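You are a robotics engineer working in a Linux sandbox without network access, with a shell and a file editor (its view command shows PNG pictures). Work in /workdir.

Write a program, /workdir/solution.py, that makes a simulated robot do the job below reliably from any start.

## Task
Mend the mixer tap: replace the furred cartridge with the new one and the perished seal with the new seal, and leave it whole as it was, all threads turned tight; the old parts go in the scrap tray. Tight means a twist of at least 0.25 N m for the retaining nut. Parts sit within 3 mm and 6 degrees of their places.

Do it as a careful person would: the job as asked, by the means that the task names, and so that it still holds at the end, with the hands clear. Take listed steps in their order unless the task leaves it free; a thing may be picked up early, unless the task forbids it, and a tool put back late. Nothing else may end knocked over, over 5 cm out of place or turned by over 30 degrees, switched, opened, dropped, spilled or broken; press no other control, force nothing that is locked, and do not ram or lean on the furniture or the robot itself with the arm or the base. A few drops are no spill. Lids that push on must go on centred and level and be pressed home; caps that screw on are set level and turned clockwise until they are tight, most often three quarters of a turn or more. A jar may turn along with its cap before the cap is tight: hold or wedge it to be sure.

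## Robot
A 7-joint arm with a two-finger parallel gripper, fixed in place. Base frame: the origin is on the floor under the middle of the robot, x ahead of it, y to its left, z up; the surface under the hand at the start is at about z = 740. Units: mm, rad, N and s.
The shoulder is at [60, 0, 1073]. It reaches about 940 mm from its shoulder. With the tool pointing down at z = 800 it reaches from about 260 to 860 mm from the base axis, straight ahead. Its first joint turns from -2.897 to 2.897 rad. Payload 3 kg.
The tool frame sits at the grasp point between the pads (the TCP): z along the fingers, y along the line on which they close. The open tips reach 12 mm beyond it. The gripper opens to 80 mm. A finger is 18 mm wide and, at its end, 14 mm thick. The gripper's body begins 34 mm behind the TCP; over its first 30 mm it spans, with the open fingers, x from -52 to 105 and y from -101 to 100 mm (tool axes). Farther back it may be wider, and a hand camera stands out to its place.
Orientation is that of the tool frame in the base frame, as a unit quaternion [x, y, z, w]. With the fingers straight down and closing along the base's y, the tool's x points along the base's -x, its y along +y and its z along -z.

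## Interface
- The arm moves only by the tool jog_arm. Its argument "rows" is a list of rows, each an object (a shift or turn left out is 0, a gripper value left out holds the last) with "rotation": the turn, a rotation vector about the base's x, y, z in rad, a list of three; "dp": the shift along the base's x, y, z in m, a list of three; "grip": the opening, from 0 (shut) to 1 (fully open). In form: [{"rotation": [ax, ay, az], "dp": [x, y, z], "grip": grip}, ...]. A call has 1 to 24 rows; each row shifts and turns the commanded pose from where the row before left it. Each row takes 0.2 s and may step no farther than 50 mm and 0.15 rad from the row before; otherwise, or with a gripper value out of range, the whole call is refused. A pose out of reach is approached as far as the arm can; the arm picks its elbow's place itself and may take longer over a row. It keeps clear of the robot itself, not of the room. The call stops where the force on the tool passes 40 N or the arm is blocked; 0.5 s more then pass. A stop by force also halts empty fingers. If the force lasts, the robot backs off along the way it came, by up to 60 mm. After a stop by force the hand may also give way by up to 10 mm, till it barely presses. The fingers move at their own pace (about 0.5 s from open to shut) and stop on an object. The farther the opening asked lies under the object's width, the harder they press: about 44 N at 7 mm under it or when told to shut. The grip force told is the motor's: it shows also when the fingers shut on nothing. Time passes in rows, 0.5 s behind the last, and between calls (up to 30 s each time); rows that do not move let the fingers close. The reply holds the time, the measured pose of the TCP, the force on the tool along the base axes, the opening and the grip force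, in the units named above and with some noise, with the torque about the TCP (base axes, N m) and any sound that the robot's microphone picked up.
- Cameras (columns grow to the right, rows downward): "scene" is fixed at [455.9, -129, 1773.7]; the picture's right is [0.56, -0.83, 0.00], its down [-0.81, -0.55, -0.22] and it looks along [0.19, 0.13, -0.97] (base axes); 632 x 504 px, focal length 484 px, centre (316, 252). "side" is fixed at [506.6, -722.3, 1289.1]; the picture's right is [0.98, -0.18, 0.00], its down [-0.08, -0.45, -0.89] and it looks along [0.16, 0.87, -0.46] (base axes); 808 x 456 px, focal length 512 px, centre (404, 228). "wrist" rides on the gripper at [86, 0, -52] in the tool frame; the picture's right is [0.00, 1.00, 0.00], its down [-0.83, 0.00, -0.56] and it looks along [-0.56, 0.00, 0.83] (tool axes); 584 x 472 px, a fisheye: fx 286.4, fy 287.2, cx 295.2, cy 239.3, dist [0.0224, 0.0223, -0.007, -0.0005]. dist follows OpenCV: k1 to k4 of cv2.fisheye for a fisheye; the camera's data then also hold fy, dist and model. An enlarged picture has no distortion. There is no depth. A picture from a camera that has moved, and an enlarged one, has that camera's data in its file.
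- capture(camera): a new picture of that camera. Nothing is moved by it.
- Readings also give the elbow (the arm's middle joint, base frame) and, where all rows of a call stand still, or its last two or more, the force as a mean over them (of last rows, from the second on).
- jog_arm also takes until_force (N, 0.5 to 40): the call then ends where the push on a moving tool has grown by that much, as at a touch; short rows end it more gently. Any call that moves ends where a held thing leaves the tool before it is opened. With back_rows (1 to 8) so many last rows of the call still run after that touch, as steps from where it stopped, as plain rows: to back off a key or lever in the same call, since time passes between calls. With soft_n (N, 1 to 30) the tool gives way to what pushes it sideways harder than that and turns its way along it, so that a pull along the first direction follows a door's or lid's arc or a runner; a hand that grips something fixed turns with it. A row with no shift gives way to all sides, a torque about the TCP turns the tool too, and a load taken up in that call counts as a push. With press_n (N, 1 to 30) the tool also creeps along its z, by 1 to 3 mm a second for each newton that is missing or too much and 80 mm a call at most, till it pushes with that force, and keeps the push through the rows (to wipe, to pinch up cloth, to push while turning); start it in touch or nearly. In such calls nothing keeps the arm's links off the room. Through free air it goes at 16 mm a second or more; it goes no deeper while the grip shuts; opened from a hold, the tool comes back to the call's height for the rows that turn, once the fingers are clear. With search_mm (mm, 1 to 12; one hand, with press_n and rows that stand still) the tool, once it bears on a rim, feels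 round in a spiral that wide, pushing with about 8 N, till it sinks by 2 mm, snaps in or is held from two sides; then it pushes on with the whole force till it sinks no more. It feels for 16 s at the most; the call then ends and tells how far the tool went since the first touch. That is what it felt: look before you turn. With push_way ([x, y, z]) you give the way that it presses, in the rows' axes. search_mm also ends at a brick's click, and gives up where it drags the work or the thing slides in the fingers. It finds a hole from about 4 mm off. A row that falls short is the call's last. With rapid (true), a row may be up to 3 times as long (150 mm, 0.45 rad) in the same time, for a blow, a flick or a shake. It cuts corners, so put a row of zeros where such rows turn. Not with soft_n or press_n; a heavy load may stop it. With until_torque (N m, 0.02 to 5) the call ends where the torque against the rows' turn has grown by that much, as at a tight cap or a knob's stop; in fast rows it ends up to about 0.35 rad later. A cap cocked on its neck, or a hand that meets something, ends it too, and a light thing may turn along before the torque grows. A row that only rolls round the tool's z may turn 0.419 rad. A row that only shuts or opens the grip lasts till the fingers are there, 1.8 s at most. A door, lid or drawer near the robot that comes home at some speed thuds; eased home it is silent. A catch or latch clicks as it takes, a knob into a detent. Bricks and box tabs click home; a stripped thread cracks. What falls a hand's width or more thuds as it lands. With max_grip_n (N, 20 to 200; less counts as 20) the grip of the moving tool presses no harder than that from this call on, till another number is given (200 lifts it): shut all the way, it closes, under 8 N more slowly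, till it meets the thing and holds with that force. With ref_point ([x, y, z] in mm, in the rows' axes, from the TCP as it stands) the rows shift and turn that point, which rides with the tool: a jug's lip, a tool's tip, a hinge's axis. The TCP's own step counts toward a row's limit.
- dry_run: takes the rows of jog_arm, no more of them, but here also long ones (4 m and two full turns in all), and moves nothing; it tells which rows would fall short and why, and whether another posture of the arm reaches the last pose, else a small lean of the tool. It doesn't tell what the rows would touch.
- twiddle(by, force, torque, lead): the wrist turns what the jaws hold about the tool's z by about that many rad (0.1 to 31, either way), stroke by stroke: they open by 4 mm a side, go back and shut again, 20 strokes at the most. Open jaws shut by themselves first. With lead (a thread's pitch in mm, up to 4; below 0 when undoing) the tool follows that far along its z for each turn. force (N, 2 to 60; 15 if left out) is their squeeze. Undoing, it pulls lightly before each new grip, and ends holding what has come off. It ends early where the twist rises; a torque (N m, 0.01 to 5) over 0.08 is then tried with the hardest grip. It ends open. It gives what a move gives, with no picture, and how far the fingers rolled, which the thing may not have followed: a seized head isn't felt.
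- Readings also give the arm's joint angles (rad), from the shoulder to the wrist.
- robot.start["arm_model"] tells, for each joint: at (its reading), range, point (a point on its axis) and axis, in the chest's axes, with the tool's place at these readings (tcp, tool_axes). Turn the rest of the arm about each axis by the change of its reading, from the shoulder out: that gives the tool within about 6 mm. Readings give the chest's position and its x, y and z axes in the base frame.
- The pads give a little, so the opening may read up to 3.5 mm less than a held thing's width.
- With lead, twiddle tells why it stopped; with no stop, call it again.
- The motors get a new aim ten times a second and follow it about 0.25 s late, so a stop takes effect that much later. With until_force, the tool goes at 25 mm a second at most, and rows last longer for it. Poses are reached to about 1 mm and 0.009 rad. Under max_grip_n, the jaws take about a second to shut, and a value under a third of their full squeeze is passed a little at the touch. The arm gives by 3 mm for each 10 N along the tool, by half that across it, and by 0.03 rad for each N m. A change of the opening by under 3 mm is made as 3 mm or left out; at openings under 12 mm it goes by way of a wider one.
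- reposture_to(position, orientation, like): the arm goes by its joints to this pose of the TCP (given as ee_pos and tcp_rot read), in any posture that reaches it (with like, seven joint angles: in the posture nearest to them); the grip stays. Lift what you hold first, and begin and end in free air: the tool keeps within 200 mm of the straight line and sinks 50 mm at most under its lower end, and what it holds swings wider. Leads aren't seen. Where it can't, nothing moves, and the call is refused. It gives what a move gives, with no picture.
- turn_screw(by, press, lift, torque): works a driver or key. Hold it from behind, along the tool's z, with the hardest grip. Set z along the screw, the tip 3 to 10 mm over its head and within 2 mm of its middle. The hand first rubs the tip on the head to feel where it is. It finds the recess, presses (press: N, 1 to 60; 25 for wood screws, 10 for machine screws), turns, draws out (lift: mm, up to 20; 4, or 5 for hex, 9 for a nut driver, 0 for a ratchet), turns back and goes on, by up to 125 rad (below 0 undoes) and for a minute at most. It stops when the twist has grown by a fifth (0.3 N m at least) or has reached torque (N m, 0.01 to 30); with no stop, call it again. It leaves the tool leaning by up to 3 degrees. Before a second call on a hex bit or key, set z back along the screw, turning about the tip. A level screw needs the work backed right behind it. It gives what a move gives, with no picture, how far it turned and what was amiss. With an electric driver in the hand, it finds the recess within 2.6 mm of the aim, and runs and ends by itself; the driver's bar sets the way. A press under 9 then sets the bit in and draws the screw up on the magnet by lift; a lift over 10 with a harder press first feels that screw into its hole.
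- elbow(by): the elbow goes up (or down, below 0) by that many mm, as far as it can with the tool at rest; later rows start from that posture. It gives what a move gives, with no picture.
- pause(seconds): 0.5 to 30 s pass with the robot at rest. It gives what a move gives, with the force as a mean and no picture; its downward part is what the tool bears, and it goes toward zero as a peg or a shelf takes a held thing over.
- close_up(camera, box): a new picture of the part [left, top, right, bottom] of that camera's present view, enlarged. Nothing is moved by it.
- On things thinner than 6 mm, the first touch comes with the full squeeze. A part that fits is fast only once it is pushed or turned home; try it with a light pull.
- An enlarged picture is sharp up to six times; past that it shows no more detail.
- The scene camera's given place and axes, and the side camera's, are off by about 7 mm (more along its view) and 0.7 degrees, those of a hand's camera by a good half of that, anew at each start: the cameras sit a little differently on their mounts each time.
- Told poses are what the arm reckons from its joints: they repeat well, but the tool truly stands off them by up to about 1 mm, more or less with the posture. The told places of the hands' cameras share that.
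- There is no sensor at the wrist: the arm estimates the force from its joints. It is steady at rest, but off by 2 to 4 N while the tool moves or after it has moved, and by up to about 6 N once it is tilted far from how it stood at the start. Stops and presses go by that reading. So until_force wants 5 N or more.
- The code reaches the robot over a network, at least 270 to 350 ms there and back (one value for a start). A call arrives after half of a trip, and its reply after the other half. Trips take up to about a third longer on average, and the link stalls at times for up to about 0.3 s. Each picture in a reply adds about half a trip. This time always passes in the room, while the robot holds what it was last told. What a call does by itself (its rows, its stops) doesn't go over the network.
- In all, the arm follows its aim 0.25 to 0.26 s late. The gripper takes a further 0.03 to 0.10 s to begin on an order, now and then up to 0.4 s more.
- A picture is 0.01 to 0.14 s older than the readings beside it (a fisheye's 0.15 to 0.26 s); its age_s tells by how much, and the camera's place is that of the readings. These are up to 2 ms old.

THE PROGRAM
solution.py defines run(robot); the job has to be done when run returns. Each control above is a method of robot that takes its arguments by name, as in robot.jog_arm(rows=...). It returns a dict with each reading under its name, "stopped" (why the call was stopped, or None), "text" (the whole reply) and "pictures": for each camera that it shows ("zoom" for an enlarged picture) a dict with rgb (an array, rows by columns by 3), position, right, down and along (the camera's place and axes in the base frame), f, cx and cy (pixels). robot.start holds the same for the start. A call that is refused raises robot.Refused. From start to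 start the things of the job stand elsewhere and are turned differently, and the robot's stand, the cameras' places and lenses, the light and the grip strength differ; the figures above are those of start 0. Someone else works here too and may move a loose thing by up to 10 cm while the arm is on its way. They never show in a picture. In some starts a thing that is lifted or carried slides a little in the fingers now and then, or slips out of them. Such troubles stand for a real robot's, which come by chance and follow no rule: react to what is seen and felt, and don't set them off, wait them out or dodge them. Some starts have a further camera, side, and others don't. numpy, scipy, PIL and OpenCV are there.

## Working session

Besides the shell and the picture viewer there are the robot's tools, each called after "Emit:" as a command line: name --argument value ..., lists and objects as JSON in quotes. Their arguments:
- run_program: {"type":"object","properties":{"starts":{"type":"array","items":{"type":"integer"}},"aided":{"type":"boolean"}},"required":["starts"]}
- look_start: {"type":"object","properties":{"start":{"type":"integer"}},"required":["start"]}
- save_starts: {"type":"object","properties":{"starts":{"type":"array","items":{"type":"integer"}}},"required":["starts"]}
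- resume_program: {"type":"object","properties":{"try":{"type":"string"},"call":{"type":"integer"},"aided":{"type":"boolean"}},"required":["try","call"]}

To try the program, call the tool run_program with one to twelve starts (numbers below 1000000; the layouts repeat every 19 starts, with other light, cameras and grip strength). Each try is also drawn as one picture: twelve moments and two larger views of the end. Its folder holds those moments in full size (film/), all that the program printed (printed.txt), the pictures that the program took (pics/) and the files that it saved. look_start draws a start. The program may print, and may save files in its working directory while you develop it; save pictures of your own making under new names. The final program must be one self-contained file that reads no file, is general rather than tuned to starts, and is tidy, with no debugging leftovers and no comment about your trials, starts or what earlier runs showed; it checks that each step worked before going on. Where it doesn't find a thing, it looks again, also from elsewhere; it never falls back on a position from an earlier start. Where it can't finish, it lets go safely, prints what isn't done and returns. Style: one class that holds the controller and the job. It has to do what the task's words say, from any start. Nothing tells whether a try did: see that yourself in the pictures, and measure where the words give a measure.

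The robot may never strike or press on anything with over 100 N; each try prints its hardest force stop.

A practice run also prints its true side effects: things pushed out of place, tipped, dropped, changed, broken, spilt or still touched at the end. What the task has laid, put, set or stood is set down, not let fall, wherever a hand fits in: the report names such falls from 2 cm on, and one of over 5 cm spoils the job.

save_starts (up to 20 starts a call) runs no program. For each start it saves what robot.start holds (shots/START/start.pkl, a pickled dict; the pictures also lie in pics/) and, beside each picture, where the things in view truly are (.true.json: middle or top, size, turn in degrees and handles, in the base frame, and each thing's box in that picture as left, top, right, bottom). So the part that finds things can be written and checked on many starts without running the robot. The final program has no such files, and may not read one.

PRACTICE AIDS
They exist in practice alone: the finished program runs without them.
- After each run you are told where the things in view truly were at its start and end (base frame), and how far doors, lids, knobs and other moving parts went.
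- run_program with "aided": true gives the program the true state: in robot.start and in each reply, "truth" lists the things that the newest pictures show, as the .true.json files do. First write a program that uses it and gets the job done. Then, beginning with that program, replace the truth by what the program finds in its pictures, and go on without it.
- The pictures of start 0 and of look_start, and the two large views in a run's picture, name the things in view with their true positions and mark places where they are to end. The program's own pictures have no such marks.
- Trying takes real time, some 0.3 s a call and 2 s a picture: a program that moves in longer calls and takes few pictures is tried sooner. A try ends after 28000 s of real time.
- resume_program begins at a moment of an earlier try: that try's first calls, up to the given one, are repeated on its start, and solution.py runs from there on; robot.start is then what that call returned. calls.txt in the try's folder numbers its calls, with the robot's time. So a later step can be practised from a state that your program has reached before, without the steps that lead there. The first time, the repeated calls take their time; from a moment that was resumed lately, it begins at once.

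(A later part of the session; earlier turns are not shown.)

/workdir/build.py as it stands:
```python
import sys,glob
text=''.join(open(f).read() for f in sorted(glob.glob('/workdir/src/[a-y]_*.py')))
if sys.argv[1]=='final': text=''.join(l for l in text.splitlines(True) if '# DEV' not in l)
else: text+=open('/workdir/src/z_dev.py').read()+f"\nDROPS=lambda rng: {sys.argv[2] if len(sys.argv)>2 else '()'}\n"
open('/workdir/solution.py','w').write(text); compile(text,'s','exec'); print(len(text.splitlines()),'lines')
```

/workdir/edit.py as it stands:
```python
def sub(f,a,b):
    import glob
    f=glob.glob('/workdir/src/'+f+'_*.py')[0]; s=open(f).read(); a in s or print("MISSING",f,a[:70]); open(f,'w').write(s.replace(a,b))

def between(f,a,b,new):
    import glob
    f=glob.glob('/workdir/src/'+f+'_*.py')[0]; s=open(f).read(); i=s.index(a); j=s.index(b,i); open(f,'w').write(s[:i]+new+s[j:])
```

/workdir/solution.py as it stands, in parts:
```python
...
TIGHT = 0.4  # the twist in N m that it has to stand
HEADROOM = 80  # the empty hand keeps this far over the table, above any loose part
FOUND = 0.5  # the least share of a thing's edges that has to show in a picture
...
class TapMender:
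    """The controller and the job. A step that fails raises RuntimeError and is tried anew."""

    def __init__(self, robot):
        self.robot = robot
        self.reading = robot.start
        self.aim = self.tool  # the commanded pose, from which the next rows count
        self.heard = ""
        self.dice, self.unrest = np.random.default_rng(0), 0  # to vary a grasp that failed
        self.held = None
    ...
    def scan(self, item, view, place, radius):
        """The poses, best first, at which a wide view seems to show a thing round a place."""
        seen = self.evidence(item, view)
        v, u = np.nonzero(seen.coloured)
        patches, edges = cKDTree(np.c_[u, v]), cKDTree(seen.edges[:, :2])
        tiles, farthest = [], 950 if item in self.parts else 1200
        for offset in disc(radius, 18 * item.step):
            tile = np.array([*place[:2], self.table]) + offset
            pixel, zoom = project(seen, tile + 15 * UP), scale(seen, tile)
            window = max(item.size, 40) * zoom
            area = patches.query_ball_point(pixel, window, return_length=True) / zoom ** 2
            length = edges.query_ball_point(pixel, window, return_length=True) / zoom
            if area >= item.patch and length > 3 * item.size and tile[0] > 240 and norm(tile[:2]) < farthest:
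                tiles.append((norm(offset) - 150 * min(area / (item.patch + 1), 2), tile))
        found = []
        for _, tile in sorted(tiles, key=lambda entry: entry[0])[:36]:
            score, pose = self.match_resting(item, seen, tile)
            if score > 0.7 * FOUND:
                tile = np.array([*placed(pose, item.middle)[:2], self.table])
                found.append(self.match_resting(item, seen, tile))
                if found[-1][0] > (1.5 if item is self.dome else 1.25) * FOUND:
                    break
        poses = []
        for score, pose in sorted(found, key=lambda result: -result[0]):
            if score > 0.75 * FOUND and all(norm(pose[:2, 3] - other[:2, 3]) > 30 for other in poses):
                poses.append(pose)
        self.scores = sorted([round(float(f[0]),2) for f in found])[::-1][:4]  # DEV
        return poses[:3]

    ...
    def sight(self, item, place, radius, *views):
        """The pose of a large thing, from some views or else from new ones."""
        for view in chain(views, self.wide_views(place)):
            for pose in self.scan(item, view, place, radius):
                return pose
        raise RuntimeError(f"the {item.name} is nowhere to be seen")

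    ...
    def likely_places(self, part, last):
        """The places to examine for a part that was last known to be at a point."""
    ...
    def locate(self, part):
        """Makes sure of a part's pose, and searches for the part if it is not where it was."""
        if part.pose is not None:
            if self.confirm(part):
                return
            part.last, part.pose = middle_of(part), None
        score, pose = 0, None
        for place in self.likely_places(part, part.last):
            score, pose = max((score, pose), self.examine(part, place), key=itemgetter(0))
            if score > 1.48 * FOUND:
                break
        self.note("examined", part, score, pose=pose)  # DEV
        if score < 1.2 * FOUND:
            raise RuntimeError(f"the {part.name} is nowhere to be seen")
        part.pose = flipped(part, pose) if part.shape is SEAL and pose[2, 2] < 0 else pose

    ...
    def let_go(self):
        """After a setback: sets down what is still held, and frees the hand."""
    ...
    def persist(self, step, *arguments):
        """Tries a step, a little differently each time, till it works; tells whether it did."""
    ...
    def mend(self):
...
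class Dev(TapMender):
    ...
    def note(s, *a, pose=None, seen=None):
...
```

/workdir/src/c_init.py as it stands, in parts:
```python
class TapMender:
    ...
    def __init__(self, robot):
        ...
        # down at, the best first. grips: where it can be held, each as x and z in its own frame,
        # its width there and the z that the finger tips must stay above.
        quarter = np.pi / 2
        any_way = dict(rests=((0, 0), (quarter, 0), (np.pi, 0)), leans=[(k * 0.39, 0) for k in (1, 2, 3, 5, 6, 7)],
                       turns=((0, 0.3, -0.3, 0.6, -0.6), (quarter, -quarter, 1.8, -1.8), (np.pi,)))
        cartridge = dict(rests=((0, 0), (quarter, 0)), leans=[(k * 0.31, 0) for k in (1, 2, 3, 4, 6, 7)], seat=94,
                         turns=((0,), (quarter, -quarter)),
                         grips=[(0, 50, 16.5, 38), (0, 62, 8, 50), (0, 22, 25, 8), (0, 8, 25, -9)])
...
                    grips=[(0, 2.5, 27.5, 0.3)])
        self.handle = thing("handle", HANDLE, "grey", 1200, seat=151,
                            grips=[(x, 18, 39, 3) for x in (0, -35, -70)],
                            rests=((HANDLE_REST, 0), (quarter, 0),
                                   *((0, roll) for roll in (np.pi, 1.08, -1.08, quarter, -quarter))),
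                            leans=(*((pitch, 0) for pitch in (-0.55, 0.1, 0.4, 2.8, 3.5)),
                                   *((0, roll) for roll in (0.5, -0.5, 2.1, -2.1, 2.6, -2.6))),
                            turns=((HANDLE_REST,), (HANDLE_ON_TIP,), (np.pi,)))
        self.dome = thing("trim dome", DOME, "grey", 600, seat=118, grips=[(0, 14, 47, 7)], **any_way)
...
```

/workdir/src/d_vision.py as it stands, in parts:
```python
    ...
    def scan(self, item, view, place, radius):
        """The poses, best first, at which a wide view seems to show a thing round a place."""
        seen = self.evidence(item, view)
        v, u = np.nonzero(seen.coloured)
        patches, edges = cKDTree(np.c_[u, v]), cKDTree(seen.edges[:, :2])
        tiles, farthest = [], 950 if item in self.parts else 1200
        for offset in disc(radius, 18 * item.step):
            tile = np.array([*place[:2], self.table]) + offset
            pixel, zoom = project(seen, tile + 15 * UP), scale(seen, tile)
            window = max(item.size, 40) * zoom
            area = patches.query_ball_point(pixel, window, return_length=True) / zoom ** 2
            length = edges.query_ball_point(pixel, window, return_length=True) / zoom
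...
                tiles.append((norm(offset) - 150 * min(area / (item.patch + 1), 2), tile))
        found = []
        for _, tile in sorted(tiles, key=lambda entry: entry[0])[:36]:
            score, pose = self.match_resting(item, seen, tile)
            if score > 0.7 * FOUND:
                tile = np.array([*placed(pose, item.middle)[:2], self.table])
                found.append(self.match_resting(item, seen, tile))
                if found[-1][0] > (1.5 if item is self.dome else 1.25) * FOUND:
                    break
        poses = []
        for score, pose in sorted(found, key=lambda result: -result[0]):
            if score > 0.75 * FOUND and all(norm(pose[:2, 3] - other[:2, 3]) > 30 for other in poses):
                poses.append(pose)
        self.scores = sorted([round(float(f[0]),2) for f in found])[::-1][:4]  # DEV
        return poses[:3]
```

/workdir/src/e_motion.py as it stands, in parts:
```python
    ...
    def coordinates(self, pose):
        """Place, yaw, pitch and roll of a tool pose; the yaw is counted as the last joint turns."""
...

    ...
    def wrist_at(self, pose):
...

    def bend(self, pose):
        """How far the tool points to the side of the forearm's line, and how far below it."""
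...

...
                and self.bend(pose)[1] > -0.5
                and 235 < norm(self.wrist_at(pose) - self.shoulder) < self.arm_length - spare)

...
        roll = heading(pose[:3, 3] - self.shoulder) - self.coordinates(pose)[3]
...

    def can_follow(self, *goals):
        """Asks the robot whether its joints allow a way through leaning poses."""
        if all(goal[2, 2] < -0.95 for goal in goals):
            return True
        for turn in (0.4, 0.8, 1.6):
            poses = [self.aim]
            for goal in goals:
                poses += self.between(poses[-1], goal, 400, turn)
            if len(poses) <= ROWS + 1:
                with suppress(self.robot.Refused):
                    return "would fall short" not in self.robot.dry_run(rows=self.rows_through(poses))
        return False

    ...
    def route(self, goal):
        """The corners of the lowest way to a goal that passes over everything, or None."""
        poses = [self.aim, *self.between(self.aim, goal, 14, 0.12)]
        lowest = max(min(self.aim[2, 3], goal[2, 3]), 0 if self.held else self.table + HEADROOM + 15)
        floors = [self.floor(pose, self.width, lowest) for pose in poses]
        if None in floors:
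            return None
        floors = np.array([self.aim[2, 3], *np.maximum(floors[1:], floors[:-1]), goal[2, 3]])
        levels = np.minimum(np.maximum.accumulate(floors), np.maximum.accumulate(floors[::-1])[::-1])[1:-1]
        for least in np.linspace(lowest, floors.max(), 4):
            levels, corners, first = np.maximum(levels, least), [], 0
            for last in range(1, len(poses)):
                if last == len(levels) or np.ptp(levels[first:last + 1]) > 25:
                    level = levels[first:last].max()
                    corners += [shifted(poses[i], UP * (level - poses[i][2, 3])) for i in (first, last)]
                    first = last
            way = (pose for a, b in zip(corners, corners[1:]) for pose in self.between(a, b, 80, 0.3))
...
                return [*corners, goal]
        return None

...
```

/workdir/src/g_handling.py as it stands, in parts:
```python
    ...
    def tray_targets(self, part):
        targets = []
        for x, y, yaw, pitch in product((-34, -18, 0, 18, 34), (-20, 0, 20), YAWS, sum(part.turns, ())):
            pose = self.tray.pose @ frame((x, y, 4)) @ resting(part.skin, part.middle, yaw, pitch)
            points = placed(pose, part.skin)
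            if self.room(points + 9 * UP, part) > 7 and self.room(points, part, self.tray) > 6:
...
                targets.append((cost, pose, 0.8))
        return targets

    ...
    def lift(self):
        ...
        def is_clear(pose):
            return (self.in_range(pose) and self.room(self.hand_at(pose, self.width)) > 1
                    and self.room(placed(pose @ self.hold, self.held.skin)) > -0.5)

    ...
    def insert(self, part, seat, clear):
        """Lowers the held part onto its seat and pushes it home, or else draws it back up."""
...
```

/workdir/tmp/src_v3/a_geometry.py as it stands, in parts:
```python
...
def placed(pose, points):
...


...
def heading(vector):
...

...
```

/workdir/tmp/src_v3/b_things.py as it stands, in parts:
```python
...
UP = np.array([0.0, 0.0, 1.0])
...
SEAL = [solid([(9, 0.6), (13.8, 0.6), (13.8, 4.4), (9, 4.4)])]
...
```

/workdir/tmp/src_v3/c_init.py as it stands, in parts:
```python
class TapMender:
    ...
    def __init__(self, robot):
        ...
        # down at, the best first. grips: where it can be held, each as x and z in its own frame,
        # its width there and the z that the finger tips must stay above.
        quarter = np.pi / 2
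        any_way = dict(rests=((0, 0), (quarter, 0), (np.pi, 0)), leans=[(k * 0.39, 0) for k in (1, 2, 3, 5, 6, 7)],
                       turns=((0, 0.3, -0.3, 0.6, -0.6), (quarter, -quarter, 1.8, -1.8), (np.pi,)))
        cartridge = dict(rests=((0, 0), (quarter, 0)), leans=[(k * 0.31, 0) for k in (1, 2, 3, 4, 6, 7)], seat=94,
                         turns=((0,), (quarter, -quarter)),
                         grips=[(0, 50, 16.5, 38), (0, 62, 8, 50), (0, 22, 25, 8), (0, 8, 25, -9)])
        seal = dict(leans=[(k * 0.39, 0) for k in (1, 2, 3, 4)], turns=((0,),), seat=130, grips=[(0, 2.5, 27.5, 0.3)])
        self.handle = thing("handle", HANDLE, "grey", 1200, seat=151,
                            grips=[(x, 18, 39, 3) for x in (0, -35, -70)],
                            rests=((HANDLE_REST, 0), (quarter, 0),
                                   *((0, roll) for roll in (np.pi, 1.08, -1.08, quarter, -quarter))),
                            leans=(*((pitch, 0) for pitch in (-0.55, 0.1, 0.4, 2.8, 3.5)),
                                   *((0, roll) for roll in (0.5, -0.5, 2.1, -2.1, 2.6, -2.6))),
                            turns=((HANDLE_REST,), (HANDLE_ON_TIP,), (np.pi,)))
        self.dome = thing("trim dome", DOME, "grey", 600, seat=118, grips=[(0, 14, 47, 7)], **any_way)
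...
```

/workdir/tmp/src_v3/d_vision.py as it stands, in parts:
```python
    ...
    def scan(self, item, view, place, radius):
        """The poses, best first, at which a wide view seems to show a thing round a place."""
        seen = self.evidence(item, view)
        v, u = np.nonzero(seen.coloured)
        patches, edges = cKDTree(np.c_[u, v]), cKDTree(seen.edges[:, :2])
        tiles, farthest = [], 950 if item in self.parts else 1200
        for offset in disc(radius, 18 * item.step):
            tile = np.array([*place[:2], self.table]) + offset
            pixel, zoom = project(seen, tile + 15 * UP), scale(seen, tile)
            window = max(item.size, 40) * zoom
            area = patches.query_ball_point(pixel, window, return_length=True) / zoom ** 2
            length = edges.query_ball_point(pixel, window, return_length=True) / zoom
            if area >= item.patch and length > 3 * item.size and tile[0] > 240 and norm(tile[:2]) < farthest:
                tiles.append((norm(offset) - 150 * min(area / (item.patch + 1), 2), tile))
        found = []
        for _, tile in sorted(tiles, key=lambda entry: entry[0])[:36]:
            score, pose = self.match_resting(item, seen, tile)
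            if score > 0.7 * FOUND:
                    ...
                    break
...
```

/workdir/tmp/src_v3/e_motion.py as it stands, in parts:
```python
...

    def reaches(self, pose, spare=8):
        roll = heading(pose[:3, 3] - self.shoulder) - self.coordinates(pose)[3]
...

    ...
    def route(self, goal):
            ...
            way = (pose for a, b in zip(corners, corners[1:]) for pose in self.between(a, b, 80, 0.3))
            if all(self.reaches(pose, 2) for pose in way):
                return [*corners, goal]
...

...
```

```bash
cd /workdir; sed -n 1,250p src/g_handling.py
```

```text
    # ---- Choosing where to grip a part and where to leave it

    def seat_targets(self, part):
        """Like the other lists of targets: (cost, pose of the part, most lean of the tool)."""
        yaws = YAWS if part.round else [0]
        return [(5 * abs(yaw), self.seat_of(part) @ frame(yaw=yaw), 0.36) for yaw in yaws]

    def tray_targets(self, part):
        targets = []
        for x, y, yaw, pitch in product((-34, -18, 0, 18, 34), (-20, 0, 20), YAWS, sum(part.turns, ())):
            pose = self.tray.pose @ frame((x, y, 4)) @ resting(part.skin, part.middle, yaw, pitch)
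            points = placed(pose, part.skin)
            if self.room(points + 9 * UP, part) > 7 and self.room(points, part, self.tray) > 6:
                targets.append((np.hypot(x - (18 if part.shape is SEAL else -18), y) / 2, pose, 0.8))
        return targets

    def gaps(self, places, part, height=0):
        """How far some places lie, seen from above, from the other things over a height."""
        points = np.vstack([placed(item.pose, item.skin) for item in self.things
                            if item is not part and item.pose is not None])
        return cKDTree(points[points[:, 2] > self.table + height, :2]).query(places[..., :2])[0]

    def table_targets(self, part, pitches=None):
        """Free spots near the tap or, to turn a part to one of some pitches, where the arm is nimble."""
        places = placed(self.tap.pose, list(product(range(-320, -30, 20), range(-280, 281, 20), [0])))
        gaps, out = self.gaps(places, part) - part.size, norm(places[:, :2], axis=1)
        if pitches is None:
            costs = norm(places - self.tap.pose[:3, 3], axis=1) / 10 + np.maximum(85 - gaps, 0) / 2
            pitches = part.turns[0]
        else:
            costs = abs(out - 520) / 10 + np.maximum(130 - gaps, 0) / 4
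        costs += np.maximum(470 - out, 0) / 4 + np.maximum(400 - places[:, 0], 0) / 2
        targets, chosen = [], []
        for index in np.argsort(costs):
            place = places[index]
            if len(chosen) < 4 and gaps[index] > 20 and all(norm(place - other) > 70 for other in chosen):
                chosen.append(place)
                for yaw, pitch in product(YAWS, pitches):
                    pose = shifted(resting(part.skin, part.middle, yaw, pitch), place)
                    targets.append((costs[index] - costs.min() + 80 * (abs(pitch) - abs(pitches[0])), pose, 1.4))
        return targets

    def strain(self, pose):
        """How awkward a tool pose is for the arm."""
        lean = np.arccos(min(-pose[2, 2], 1))
        aside, below = self.bend(pose)
        backwards = max(0.3 - below - aside / 2, 0) * min(lean / 0.4, 1)
        turn = wrapped(heading(pose[:, 1]) - np.pi / 2 - heading(self.tap.pose[:, 0]))
        return 22 * lean + 10 * lean ** 2 + 80 * backwards + 2 * abs(turn)

    def access(self, pose, opening, part):
        """How well the open hand gets to a pose and away from it: above 0 if it does at all."""
        ease = self.ease(pose, opening, part) if self.reaches(pose) else 0
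        free = ease > 0 and all(self.ease(pose @ frame(-back * UP), opening, part) > 0 for back in (20, 10, 35))
        return ease if free and self.can_hover(pose @ BACK, opening) else 0

    def goals(self, part, hold, width, targets):
        """The (cost, tool pose), best first, that leave a part at one of its targets."""
        back = inv(hold)
        is_off_axis = norm(back[:2, 3]) > 15
        options = [(cost + self.strain(pose @ back), pose @ back) for cost, pose, lean in targets
                   if -pose[2] @ back[:, 2] > np.cos(lean) and not (is_off_axis and self.on_tap(pose))]
        return self.best(options, lambda pose: self.access(pose, width + 10, part), 18)

    def grasps(self, part):
        """The (cost, grasp) of the ways to grip a part across its axis."""
        axis = part.pose[:3, 2]
        lowest = placed(part.pose, part.skin)[:, 2].min()
        if not part.round:
            yaws = heading(part.pose[:, 1]) + np.array([-np.pi, np.pi]) / 2
        elif norm(axis[:2]) > 0.17:
            yaws = heading(axis) + np.array([0, np.pi])
        else:
            yaws = heading(self.tap.pose[:, 0]) + np.arange(24) * np.pi / 12
        for yaw, (rank, (x, z, width, floor)), slant in product(yaws, enumerate(part.grips), SLANTS):
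            lean = wrapped(slant - np.arctan2(axis[0] * np.cos(yaw) + axis[1] * np.sin(yaw), axis[2]))
            if abs(lean) > 1.2:
                continue
            pose = tool_frame(placed(part.pose, (x, 0, max(z, floor + tip_reach(slant)))), yaw, lean)
            rise = max(lowest + tip_reach(lean), self.off_table(pose)[2, 3]) - pose[2, 3]
            pose = shifted(pose, UP * rise)
            hold = inv(pose) @ part.pose
            if part.round:
                hold = hold @ frame(yaw=heading(hold[1]) - np.pi / 2)
            across, _, along = placed(hold, (x, 0, z))
            if abs(across) < 8 and along < 11.6:
                cost = self.strain(pose) + 8 * rank + rise + self.unrest * self.dice.random()
                is_flat = placed(part.pose, (x, 0, z))[2] < lowest + 5 < self.table + 22
                grasp = SimpleNamespace(pose=pose, width=width, hold=hold, is_flat=is_flat)
                yield cost, changed(grasp, opening=width + 20)
                yield cost + 4, changed(grasp, opening=width + 10)

    def plan(self, part, targets):
        """A grasp and the goal to which it can bring a part, or None."""
        known = {}

        def worth(grasp):
            key = (grasp.width, *np.round(grasp.hold[:3] / (0.1, 2, 0.1, 3)).flat)
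            if known.get(key, 0) is None:
                return 0
            hand = placed(inv(part.pose), self.hand_at(grasp.pose, grasp.width + 3))
            ease = distance(part.shape, hand).min() > 0.3 and self.access(grasp.pose, grasp.opening, part)
            if ease > 0 and key not in known:
                known[key] = next(self.goals(part, grasp.hold, grasp.width, targets), None)
            return ease + max(120 - known[key][0], 0) if ease > 0 and known[key] else 0

        for _, grasp in islice(self.best(self.grasps(part), worth, 138), 30):
            if self.can_follow(grasp.pose @ BACK, grasp.pose):
                for _, goal in islice(self.goals(part, grasp.hold, grasp.width, targets), 8):
                    way = [grasp.pose, shifted(grasp.pose, 40 * UP), shifted(goal, 40 * UP), goal]
                    if self.can_follow(grasp.pose @ BACK, *way, goal @ BACK):
                        return grasp, goal
        return None

    # ---- Handling parts

    def reach_in(self, pose, opening):
        """Brings the fingers to a pose along their length; tells whether they got there."""
        self.grip(opening)
        self.travel(pose @ BACK)
        return not self.feel(pose @ frame(-10 * UP), step=4, force=7) and self.feel(pose, step=1.5, force=7) < 7

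    def take(self, part, grasp):
        self.note("take", part, self.coordinates(grasp.pose), grasp.opening)  # DEV
        beyond = 3 * grasp.is_flat  # the tips feel for what a thin part lies on
        if not self.reach_in(shifted(grasp.pose, -beyond * UP), grasp.opening):
            raise RuntimeError(f"the fingers met something on the way to the {part.name}")
        self.grip(0)
        if not -4 < self.width - grasp.width < 2.5:
            self.grip(grasp.opening)
            raise RuntimeError(f"the fingers missed the {part.name}")
        self.hold = shifted(grasp.hold, placed(inv(self.tool), grasp.pose[:3, 3]) * (1, 0, 1))
        if part is self.nut and self.is_seated(part, 8, 0.25):
            self.unscrew()
        self.held, part.pose = part, None
        self.lift()

    def unscrew(self):
        for attempt in range(6):
            self.command("twiddle", by=-5 if attempt else -16, force=40, lead=-1.5)
            if attempt:
                self.grip(0)
                if not self.feel(shifted(self.aim, 6 * UP), step=1.5, force=8):
                    return
        raise RuntimeError("the retaining nut did not come off")

    def over(self, pose, height):
        """The lowest pose with free room that lies at least a height above another."""
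        level = self.floor(pose, self.width, pose[2, 3] + height)
        if level is None:
            raise RuntimeError("there is no room for the hand")
        return shifted(pose, UP * (level - pose[2, 3]))

    def lift(self):
        """Raises the held part, after drawing it out from under whatever stands over it."""
        def is_clear(pose):
            return (self.reaches(pose, 2) and self.room(self.hand_at(pose, self.width)) > 1
                    and self.room(placed(pose @ self.hold, self.held.skin)) > -0.5)

        def is_way_out(corner):
            poses = self.between(raised, corner, 8) + self.between(corner, self.over(corner, 28), 8)
            return all(map(is_clear, poses))

        if self.on_tap(self.tool @ self.hold):
            self.move(shifted(self.aim, 12 * UP), step=3)
        else:
            raised = shifted(self.aim, 5 * UP)
            corners = (shifted(raised, aside) for aside in disc(90, 15))
            self.move(raised, next(filter(is_way_out, corners), raised), step=5)
        self.move(self.over(self.aim, 28), step=12)

    def release(self):
        part, self.held = self.held, None
        part.pose = self.tool @ self.hold
        self.grip(self.width + 12)
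        self.move(self.aim @ BACK, step=15)

    def set_down(self, goal):
        part = self.held
        self.note("set down", part, self.coordinates(goal))  # DEV
        target = goal @ self.hold
        self.travel(self.over(goal, 25))
        self.look_at_hold()
        if self.access(target @ inv(self.hold), self.width + 10, part) > 0:
            goal = target @ inv(self.hold)
            self.move(self.over(goal, 22), step=8)
        if not 0 < self.feel(shifted(goal, -16 * UP), step=2) < 32:
            raise RuntimeError(f"the {part.name} found no footing")
        if part is self.handle and (goal @ self.hold)[2, 0] > 0.9:
            self.swing_down()
        self.release()

    def swing_down(self):
        """Lowers the handle, which stands on its lever's tip, while it pivots between the pads."""
        start, grip = self.tool @ self.hold, (inv(self.hold)[0, 3], 0, self.handle.grips[0][1])
        yaw, pitch = self.coordinates(self.aim)[3:5]
        arc = []
        for share in np.linspace(0, 1, 9)[1:]:
            pose = start @ frame(LEVER_TIP, pitch=share * (HANDLE_REST - HANDLE_ON_TIP)) @ frame(-LEVER_TIP)
            arc.append(tool_frame(placed(pose, grip), yaw, -pitch * (1 - share)) @ frame(-placed(self.hold, grip)))
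        self.move(*arc, step=5, until_force=18)
        self.hold = inv(self.tool) @ pose

    def push(self, part, strokes):
        """Pushes a part with the shut fingers along the best of some (cost, start of the tips, way)."""
        def worth(pose, way):
            ease = self.access(pose, 0, None)
            return ease > 0 and self.can_sweep(pose, 0, part, way) and ease

        options, top = [], placed(part.pose, part.skin)[:, 2].max()
        for (cost, start, way), yaw, lean in product(strokes, YAWS, LEANS):
            pose = self.off_table(tool_frame(start + 9 * abs(np.sin(lean)) * UP, yaw, lean) @ frame(-12 * UP))
            if pose[2, 3] - tip_reach(lean) < (start[2] + top) / 2:
                options.append((cost + self.strain(pose) + self.unrest * self.dice.random(), pose, way))
        _, pose, way = next(self.best(options, worth, 18), (0, None, None))
        if pose is None:
            raise RuntimeError(f"the hand can't get at the {part.name}")
        self.note("push", part, self.coordinates(pose), way)  # DEV
        if self.reach_in(pose, 0):
            self.feel(shifted(self.aim, way), step=4, force=9)
            self.move(pose, step=10)
        self.move(pose @ BACK, step=15)
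        part.last, part.pose = middle_of(part) + way / 2, None

    def tip_over(self, part):
        """Nudges the upper edge of the handle, which lies on its side, so that it rights itself."""
        edge = placed(part.pose, (-10, 19 * np.sign(part.pose[2, 1]), 19)) - 5 * UP
        way = unit(-part.pose[:3, 2] * (1, 1, 0))
        self.push(part, [(0, edge - 30 * way, 42 * way)])

    def ways_out(self, part):
        """The (cost, level shift) that slide a part to where the hand has more room."""
        points, ways = placed(part.pose, part.skin), disc(90, 25)
        places = middle_of(part) + ways
        costs = (np.maximum(110 - self.gaps(places, part, 45), 0) + np.maximum(45 - self.gaps(places, part, 10), 0)
                 + np.maximum(abs(norm(places[:, :2], axis=1) - 560) - 170, 0))
        return [(cost, way) for cost, way in zip(costs, ways) if cost < costs[0] - 5 and all(
            self.room(points + share * way + 2 * UP, part) > -1 for share in (0.25, 0.5, 0.75, 1))]

    def can_sweep(self, pose, width, part, way):
        poses = [shifted(pose, share * way) for share in (1, 0.5, 0.75, 0.25)]
        return all(self.reaches(pose) and self.ease(pose, width, part) > 0 for pose in poses)

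    def drag(self, part):
        """Pinches a part where there is no room for a proper grip and drags it out; tells whether it could."""
        points, ways = placed(part.pose, part.skin), sorted(self.ways_out(part), key=itemgetter(0))
        options = []
        for grip, yaw, lean, back in product(part.grips, np.r_[YAWS, YAWS + np.pi / 12], LEANS, (0, 6)):
            at = (*placed(part.pose, (grip[0], 0, grip[1]))[:2], points[:, 2].min() + tip_reach(lean))
```

```bash
cd /workdir; sed -n 251,470p src/g_handling.py; cat src/z_dev.py
```

```text
            pose = self.off_table(frame(at, yaw) @ tool_frame((-back * np.sign(lean), 0, 0), 0, lean))
            x, y, z = placed(inv(pose), points).T
            opening = 2 * abs(y[abs(x) < 13]).max(initial=0) + 7
            if opening < OPEN and (z[abs(x) < 9] < 9).any():
                options.append((self.strain(pose) + 3 * back + opening / 4 + self.unrest * self.dice.random(),
                                pose, opening))
        for _, pose, opening in self.best(options, lambda *option: self.access(*option, part), 18):
            for _, way in ways:
                if self.can_sweep(pose, opening, part, way):
                    self.note("drag", part, self.coordinates(pose), way, opening)  # DEV
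                    if self.reach_in(pose, opening):
                        self.grip(0)
                        self.feel(shifted(self.aim, 2 * UP))
                        self.feel(shifted(self.aim, way), step=4, force=9)
                        self.feel(shifted(self.aim, -10 * UP))
                        part.pose = shifted(part.pose, (self.tool - pose)[:3, 3])
                        self.grip(opening)
                    self.move(self.aim @ BACK, step=10)
                    return True
        return False

    def shove(self, part):
        """Pushes a part that the hand has no room to pinch to where there is more."""
        points, middle = placed(part.pose, part.skin), middle_of(part)
        longest = part.pose[:3, :3] @ (np.eye(3)[part.half.argmax()] * (part.half.max() - part.half[1]))
        strokes = []
        for (cost, way), share, aside in product(self.ways_out(part), (0, -1, 1), (0, -7, 7)):
            if share == 0 or norm(longest) > 10:
                ahead, left = unit(way), np.cross(UP, unit(way))
                aim = middle + share * longest + aside * left
                near = points[abs((points - aim) @ left) < 10]
                start = aim + ahead * (((near - aim) @ ahead).min() - 20)
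                start[2] = near[:, 2].min() + min(0.3 * np.ptp(near[:, 2]), 8)
                strokes.append((cost + 25 * abs(share) + 2 * abs(aside), start, way + 8 * ahead))
        self.push(part, strokes)

    def fetch(self, part, targets):
        """Picks a part up, once it is freed and righted; gives the tool pose for one of its targets."""
        for _ in range(8):
            self.unwind()
            self.locate(part)
            if part is self.handle and abs(part.pose[2, 1]) > 0.6:
                try:
                    self.tip_over(part)
                except RuntimeError:
                    if not self.drag(part):
                        self.shove(part)
                continue
            plan = self.plan(part, targets(part))
            if plan:
                self.take(part, plan[0])
                return plan[1]
            plans = (self.plan(part, self.table_targets(part, turn)) for turn in part.turns)
            plan = next(filter(None, plans), None)
            if plan:
                self.take(part, plan[0])
                self.set_down(plan[1])
            elif not self.drag(part):
                self.shove(part)
        raise RuntimeError(f"the {part.name} could not be gripped the right way")

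    def let_go(self):
        """After a setback: sets down what is still held, and frees the hand."""
        part = self.held
        with suppress(RuntimeError):
            if part:
                self.lift()
                self.unwind()
                self.look_at_hold()
                stages = (self.goals(part, self.hold, self.width, self.table_targets(part, turn))
                          for turn in part.turns)
                for _, goal in islice(chain.from_iterable(stages), 1):
                    self.set_down(goal)
        with suppress(RuntimeError):
            if self.held:
                self.feel(shifted(self.aim, UP * (self.table - self.aim[2, 3])))
                self.release()
        with suppress(RuntimeError):
            if self.reading["finger_force"] > 5 and not self.held:
                self.grip(self.width + 12)
            if self.free_room(self.tool, self.width) < 9:
                self.move(self.aim @ BACK, step=10)

    # ---- The job

    def take_off(self, part):
        self.set_down(self.fetch(part, self.table_targets))
        self.locate(part)

    def scrap(self, part):
        if part.pose is None:
            self.locate(part)
        if self.bears(self.tray, part) and not self.plan(part, self.tray_targets(part)):
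            return
        self.travel(self.over(self.fetch(part, self.tray_targets), 70))
        self.track(self.tray, self.look())
        _, goal = next(self.goals(part, self.hold, self.width, self.tray_targets(part)), (0, None))
        if goal is None:
            raise RuntimeError("the hand can't get into the scrap tray")
        self.set_down(goal)
        self.track(self.tray, self.look())
        self.locate(part)
        if not self.bears(self.tray, part):
            raise RuntimeError(f"the {part.name} is not in the scrap tray")

    def fit(self, part):
        if part.pose is not None and self.bears(self.block, part):
            self.track(self.block, next(self.wide_views(middle_of(self.block))))
        goal = self.fetch(part, self.seat_targets)
        seat = frame(self.seat_of(part)[:3, 3], heading((goal @ self.hold)[:, 0]))
        clear = (NECK_TOP if part.shape is CARTRIDGE else STEM_TOP) + 6 - part.seat
        self.travel(self.over(goal, clear))
        if not any(self.insert(part, seat, clear) for _ in range(3)):
            raise RuntimeError(f"the {part.name} did not go home")
        self.release()
        part.pose = shifted(seat, UP * THREAD * (part is self.nut))
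        if not (self.confirm(part) and self.is_seated(part, 8 if part is self.nut else 2.8)):
            raise RuntimeError(f"the {part.name} does not sit right")

    def insert(self, part, seat, clear):
        """Lowers the held part onto its seat and pushes it home, or else draws it back up."""
        def proud():
            return (self.tool @ self.hold - seat)[2, 3]

        self.look_at_hold()
        goal = seat @ inv(self.hold)
        if goal[2, 2] > -0.9 or self.ease(shifted(goal, 3 * UP), self.width + 10, part) <= 0:
            raise RuntimeError(f"the {part.name} has slid too far in the fingers")
        self.heard = ""
        self.move(shifted(goal, clear * UP), step=8)
        self.feel(shifted(goal, -12 * UP))
        self.note("fit", part, proud(), self.heard)  # DEV
        give = 7 if part is self.nut else 3.5 if part.shape is SEAL else 6
        if proud() > give:
            self.command("jog_arm", rows=[STILL] * 4, press_n=10, search_mm=4, push_way=[0, 0, -1])
            self.note("search", part, proud(), self.reading["stopped"])  # DEV
            self.feel(shifted(self.aim, -(proud() + 12) * UP))
        if proud() < give and part is not self.nut:
            self.feel(shifted(self.aim, -30 * UP), step=1.5, force=24)
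            self.note("press", part, proud(), self.heard)  # DEV
        if proud() < give and ("snap" in self.heard or part not in (self.dome, self.handle)):
            return True
        self.move(shifted(self.aim, (clear + 3 - proud()) * UP), step=6)
        return False

    def tighten(self):
        """Screws the nut down; it is set on anew if it is not square on its thread."""
        self.locate(self.nut)
        if not self.is_seated(self.nut, 8):
            self.fit(self.nut)
        pose = self.tap.pose @ tool_frame(UP * (self.nut.seat + 21), 0)
        opening = self.nut.grips[0][2] + 16
        if not self.reach_in(pose, opening):
            raise RuntimeError("the fingers met something on the way to the retaining nut")
        for turn in (17, 5, 5):
            if self.command("twiddle", by=turn, force=30, lead=1.5):
                break
        self.grip(0)
        rolls = [{"rotation": [0, 0, -0.015]}] * 20
        stops = (self.command("jog_arm", rows=rolls, until_torque=TIGHT) for _ in range(5))
        is_tight = len(list(islice(filter(None, stops), 2))) == 2
        self.note("tight", is_tight, self.reading["finger_force"], self.robot.truth.get("retaining nut", {}).get("yaw"))  # DEV
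        self.grip(opening)
        self.move(self.aim @ BACK, step=15)
        self.nut.pose = self.seat_of(self.nut)
        if not is_tight:
            raise RuntimeError("the retaining nut did not get tight")
        if not (self.confirm(self.nut) and self.is_seated(self.nut)):
            self.fit(self.nut)
            raise RuntimeError("the retaining nut jammed before it was down")

    def check_scrap(self):
        self.track(self.tray, next(self.wide_views(middle_of(self.tray))))
        for part in (self.old_seal, self.old_cartridge):
            self.locate(part)
            if not self.bears(self.tray, part):
                self.scrap(part)

    def persist(self, step, *arguments):
        """Tries a step, a little differently each time, till it works; tells whether it did."""
        for attempt in range(8):
            self.unrest = 5 * max(attempt - 1, 0)
            try:
                if not self.held:
                    step(*arguments)
                    return True
            except (RuntimeError, ValueError) as trouble:
                print(f"Setback: {trouble}.")
                self.note("SETBACK", trouble)  # DEV
            self.let_go()
        return False

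    def mend(self):
        def each(words, step, *parts):
            return [(f"{words} the {part.name}", step, part) for part in parts]

        steps = [("find the tap", self.find_tap), ("find the spares and the scrap tray", self.survey),
                 *each("take off", self.take_off, self.handle, self.dome, self.nut),
                 *each("scrap", self.scrap, self.old_seal, self.old_cartridge),
                 *each("fit", self.fit, self.new_cartridge, self.new_seal, self.nut),
                 ("tighten the retaining nut", self.tighten),
                 *each("fit", self.fit, self.dome, self.handle),
                 ("check the scrap tray", self.check_scrap)]
        while steps and self.persist(*steps[0][1:]):
            del steps[0]
        with suppress(RuntimeError):
            if self.held:
                self.release()
            self.travel(self.lookout(heading(self.aim[:, 3])))
        print(f"Not done: {', '.join(step[0] for step in steps)}." if steps else "The tap is mended.")


def run(robot):
    TapMender(robot).mend()


import pickle as _pickle, time as _time, traceback as _tb
from PIL import Image as _Image
np.set_printoptions(precision=1, suppress=True, linewidth=200)
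_NAMES = {'handle': 'mixer handle', 'leaflet': 'tap leaflet'}


class Spy:
    def __init__(s, robot):
        s.r = robot; s.start = robot.start; s.Refused = robot.Refused; s.truth = {}; s.n = 0; s.f = open('trace.txt', 'w'); s.take(robot.start)
    def take(s, r):
        for t in r.get('truth') or []: s.truth[t['name']] = t
    def __getattr__(s, name):
        def call(**k):
            s.n += 1
            r = getattr(s.r, name)(**k); s.take(r)
            a = {x: (len(y) if x == 'rows' else y) for x, y in k.items()}
            print(s.n, name, a, *[r.get(x) for x in ('clock', 'ee_pos', 'contact_force', 'gripper_width', 'joint angles', 'heard', 'stopped', 'would fall short') if r.get(x) is not None], file=s.f, flush=True)
            if name == 'twiddle':
                t = s.truth.get('retaining nut', {}); print('##', s.n, 0, 'TW', k['by'], r['clock'], r['ee_pos'], r['contact_force'], r['gripper_width'], {x: r[x] for x in r if 'roll' in x or 'turn' in x}, (r['stopped'] or '')[:60], t.get('centre'), t.get('yaw'), t.get('tilt'), file=s.f, flush=True)
            return r
        return call


class Dev(TapMender):
    shots = 0
    def note(s, *a, pose=None, seen=None):
        out = []
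        for x in a:
            if isinstance(x, SimpleNamespace):
                p = pose if pose is not None else (s.tool @ s.hold if x is s.held else x.pose)
                out.append(x.name)
                if p is None: continue
                c = placed(p, x.middle); t = s.robot.truth.get(_NAMES.get(x.name, x.name))
                out += [c, 'tilt', round(np.degrees(np.arccos(np.clip(p[2, 2], -1, 1))))]
                if t and 'centre' in t and a[0] in ('survey', 'confirm', 'examine', 'examined', 'hold', 'tray'): out += ['ERR', c - t['centre'], t.get('tilt', 0)]
                if seen is not None:
                    o = seen.rgb.astype(np.uint8)
                    for u, v in s.trace(x, p, seen)[1]: cv2.circle(o, (int(u * 16), int(v * 16)), 20, (0, 255, 0), -1, cv2.LINE_AA, 4)
                    _Image.fromarray(o).save(f'o{s.robot.n:04d}_{a[0]}.jpg', quality=80)
            elif isinstance(x, np.ndarray) and x.shape == (6,): out += [x[:3], np.degrees(x[3:5]).round()]
            else: out.append(round(float(x), 2) if isinstance(x, (float, np.floating)) else x)
        print('##', s.robot.n, round(_time.process_time()), *out, file=s.robot.f, flush=True)
    def view(s, picture, camera):
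        s.log.append(dict(n=s.robot.n, camera=camera, pic=picture, p=s.reading['ee_pos'], q=s.reading['tcp_rot'], w=s.width, mount=s.mount, table=s.table, grey=dict(s.grey),
                          poses={t.name: t.pose for t in s.things}, held=s.held and s.held.name, hold=s.hold, truth=dict(s.robot.truth)))
        return super().view(picture, camera)
    def lift(s):
        super().lift()
        s.lifts += 1
        s.armed = s.lifts in s.drops
    def go(s, goal):
        c = s.armed and s.held and s.route(goal)
        if c and s.rng.random() < 0.6:
            s.armed = False; poses = [s.aim]
            for g in c: poses += s.between(poses[-1], g, 30)
            rows = s.rows_through(poses)[:24]; k = int(s.rng.uniform(0.1, 0.9) * len(rows)); rows = rows[:k + 2]
            rows[k]['grip'] = (s.width + 10) / 80; s.aim = poses[len(rows)]
            s.note('INJECT', s.held, placed(inv(s.tap.pose), poses[k][:3, 3]))
            s.command('jog_arm', rows=rows); s.grip(0)
        return super().go(goal)


def run(robot):
    m = Dev(Spy(robot)); m.log = []; m.lifts = 0; m.armed = False
    m.rng = np.random.default_rng(int(robot.start['pictures']['wrist']['rgb'].sum()))
    m.drops = DROPS(m.rng)
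    try: m.mend()
    finally:
        m.note('END', m.reading['clock']); _pickle.dump(m.log, open('log.pkl', 'wb'))
```

```bash
cd /workdir; cp -r src tmp/src_v3; cat > tmp/ed1.py <<'EOF'
import sys; sys.path.insert(0,'/workdir')
from edit import *
between('e','    def reaches(self, pose, spare=8):','    def can_follow', '''    def in_range(self, pose, spare=2):
        return (norm(pose[:2, 3]) > 300 and norm(placed(pose, -self.wrist_back * UP)[:2]) > 300
                and self.bend(pose)[1] > -0.5
                and 235 < norm(self.wrist_at(pose) - self.shoulder) < self.arm_length - spare)

    def reaches(self, pose):
        """Tells whether the arm can work at a pose: well in range, and short of the last joint's stops."""
        roll = heading(pose[:3, 3] - self.shoulder) - self.coordinates(pose)[3]
        return self.roll_range[0] + 0.15 < roll < self.roll_range[1] - 0.15 and self.in_range(pose, 8)

''')
sub('e','if all(self.reaches(pose, 2) for pose in way):','if all(map(self.in_range, way)):')
sub('g','return (self.reaches(pose, 2) and','return (self.in_range(pose) and')
sub('c','''        seal = dict(leans=[(k * 0.39, 0) for k in (1, 2, 3, 4)], turns=((0,),), seat=130, grips=[(0, 2.5, 27.5, 0.3)])''',
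'''        seal = dict(leans=[(k * 0.39, 0) for k in (1, 2, 3, 4)], turns=((0,), (0.4, -0.4, 0.8, -0.8)), seat=130,
                    grips=[(0, 2.5, 27.5, 0.3)])''')
sub('g','''                targets.append((np.hypot(x - (18 if part.shape is SEAL else -18), y) / 2, pose, 0.8))''',
'''                cost = np.hypot(x - 18, y) / 2 + 150 * abs(pitch) if part.shape is SEAL else np.hypot(x + 18, y) / 2
                targets.append((cost, pose, 0.8))''')
sub('d',"tile[0] > 240 and norm(tile[:2]) < farthest:","tile[0] > 240 and 330 < norm(tile[:2]) < farthest:")
EOF
python3 tmp/ed1.py; grep -n "reaches(" src/*.py; ls runs | tail -8; cat runs/035_start19/printed.txt | head -30; grep '^##' runs/035_start19/trace.txt | tail -5 | cut -c1-200
```

```text
src/e_motion.py:110:    def reaches(self, pose):
src/e_motion.py:221:        return self.reaches(pose) and self.floor(pose, width, pose[2, 3]) == pose[2, 3]
src/f_finding.py:61:            if self.reaches(pose):
src/g_handling.py:55:        ease = self.ease(pose, opening, part) if self.reaches(pose) else 0
src/g_handling.py:244:        return all(self.reaches(pose) and self.ease(pose, width, part) > 0 for pose in poses)
034_start25
034_start27
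035_start19
035_start20
035_start21
035_start22
035_start23
035_start27
Setback: the handle slipped out of the fingers.
Setback: the handle is nowhere to be seen.
Setback: the hand can't get at the handle.
Setback: the hand can't get at the handle.
Setback: the hand can't get at the handle.
Setback: the hand can't get at the handle.
Setback: the hand can't get at the handle.
Setback: the hand can't get at the handle.
Not done: take off the handle, take off the trim dome, take off the retaining nut, scrap the perished seal, scrap the furred cartridge, fit the new cartridge, fit the new seal, fit the retaining nut, tighten the retaining nut, fit the trim dome, fit the handle, check the scrap tray.
## 1023 8122 examined handle [239.4  69.6 771.4] tilt 29 ERR [-604.6    6.6  -16.6] 120 0.79
## 1023 8128 SETBACK the hand can't get at the handle
## 1028 8128 confirm handle [244.7  73.9 771.2] tilt 27 ERR [-599.3   10.9  -16.8] 120 0.64
## 1028 8133 SETBACK the hand can't get at the handle
## 1031 8133 END 8437.5
```

```bash
cd /workdir; for d in runs/035_*; do [ -f $d/trace.txt ] && echo $d $(grep '^##' $d/trace.txt | tail -1 | cut -c1-60) $(grep -c ' examine ' $d/trace.txt) && sort $d/printed.txt | uniq -c | cut -c1-150; done; nproc; for d in runs/024_*; do tail -1 $d/calls.txt | cut -c1-80; done
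```

```text
runs/035_start19 ## 1031 8133 END 8437.5 216
      1 Not done: take off the handle, take off the trim dome, take off the retaining nut, scrap the perished seal, scrap the furred cartridge, fit th
      6 Setback: the hand can't get at the handle.
      1 Setback: the handle is nowhere to be seen.
      1 Setback: the handle slipped out of the fingers.
runs/035_start20 ## 250 380 END 802.5 31
      1 Not done: take off the trim dome, take off the retaining nut, scrap the perished seal, scrap the furred cartridge, fit the new cartridge, fit 
      7 Setback: the hand can't get at the trim dome.
      2 Setback: the handle slipped out of the fingers.
      1 Setback: the trim dome slipped out of the fingers.
runs/035_start21 ## 468 188 END 1187.1 14
      1 Setback: the new cartridge slipped out of the fingers.
      3 Setback: the retaining nut slipped out of the fingers.
      1 Setback: the trim dome slipped out of the fingers.
      1 The tap is mended.
runs/035_start22 ## 543 292 END 1544.5 22
      1 Setback: the fingers missed the retaining nut.
      2 Setback: the hand can't get at the trim dome.
      1 Setback: the handle slipped out of the fingers.
      1 Setback: the new cartridge slipped out of the fingers.
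      1 Setback: the retaining nut slipped out of the fingers.
      2 Setback: the trim dome slipped out of the fingers.
      1 The tap is mended.
runs/035_start23 ## 491 426 END 1338.5 30
      1 Not done: fit the new seal, fit the retaining nut, tighten the retaining nut, fit the trim dome, fit the handle, check the scrap tray.
      6 Setback: the hand can't get at the new seal.
      1 Setback: the handle slipped out of the fingers.
      1 Setback: the new cartridge slipped out of the fingers.
      2 Setback: the new seal slipped out of the fingers.
      1 Setback: the trim dome slipped out of the fingers.
      1 Setback: there is no clear way for the hand.
runs/035_start27 ## 275 859 END 1235.1 2
      1 Not done: take off the retaining nut, scrap the perished seal, scrap the furred cartridge, fit the new cartridge, fit the new seal, fit the re
      7 Setback: the retaining nut is nowhere to be seen.
      1 Setback: there is no clear way for the hand.
2
280 758.4 s jog_arm
332 879.0 s jog_arm
282 760.0 s jog_arm
293 803.1 s jog_arm
243 649.3 s jog_arm
279 761.1 s jog_arm
310 1314.0 s jog_arm
265 748.4 s jog_arm
297 1113.9 s jog_arm
297 885.1 s jog_arm
280 748.0 s jog_arm
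282 928.8 s jog_arm
```

```bash
cd /workdir; cat > tmp/ed2.py <<'EOF'
import sys; sys.path.insert(0,'/workdir')
from edit import *
sub('d','''            if score > 0.75 * FOUND and all(norm(pose[:2, 3] - other[:2, 3]) > 30 for other in poses):
''','''            is_new = all(norm(pose[:2, 3] - other[:2, 3]) > 30 for other in poses)
            if score > 0.75 * FOUND and is_new and norm(pose[:2, 3]) > BASE:
''')
sub('d',"            if area >= item.patch and length > 3 * item.size and tile[0] > 240 and 330 < norm(tile[:2]) < farthest:",
"""            is_on_table = tile[0] > 240 and BASE < norm(tile[:2]) < farthest
            if is_on_table and area >= item.patch and length > 3 * item.size:""")
sub('e','(norm(pose[:2, 3]) > 300 and norm(placed(pose, -self.wrist_back * UP)[:2]) > 300','(norm(pose[:2, 3]) > BASE and norm(placed(pose, -self.wrist_back * UP)[:2]) > BASE')
sub('b','HEADROOM = 80','BASE = 300  # the room round the robot\'s own axis that is left alone\nHEADROOM = 80')
sub('f','raise RuntimeError(f"the {item.name} is nowhere to be seen")','raise LookupError(f"the {item.name} is nowhere to be seen")')
sub('f','raise RuntimeError(f"the {part.name} is nowhere to be seen")','raise LookupError(f"the {part.name} is nowhere to be seen")')
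sub('f','''        with suppress(RuntimeError):
            self.leaflet.pose''','''        with suppress(LookupError):
            self.leaflet.pose''')
sub('f','for place in self.likely_places(part, part.last):','for place in islice(self.likely_places(part, part.last), 12):')
between('g','    def persist(','    def mend(','''    def persist(self, step, *arguments):
        """Tries a step, a little differently each time, till it works; tells whether it did."""
        vain_searches = 0
        for attempt in range(8):
            self.unrest = 5 * max(attempt - 1, 0)
            try:
                if not self.held:
                    step(*arguments)
                    return True
            except (RuntimeError, LookupError, ValueError) as trouble:
                print(f"Setback: {trouble}.")
                self.note("SETBACK", trouble)  # DEV
                vain_searches += isinstance(trouble, LookupError)
            self.let_go()
            if vain_searches == 3:
                break
        return False

''')
sub('c','A step that fails raises RuntimeError and is tried anew.','A step that fails raises an error and is tried anew.')
sub('z','''            s.n += 1
''','''            s.n += 1
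            if _time.process_time() > 700: raise SystemError('dev compute limit')
''')
EOF
python3 tmp/ed2.py; python3 build.py final; awk 'length>120' solution.py; python3 -m pyflakes solution.py 2>&1 | head; cp solution.py tmp/final_036.py
```

```text
1444 lines
python3.13: No module named pyflakes
```

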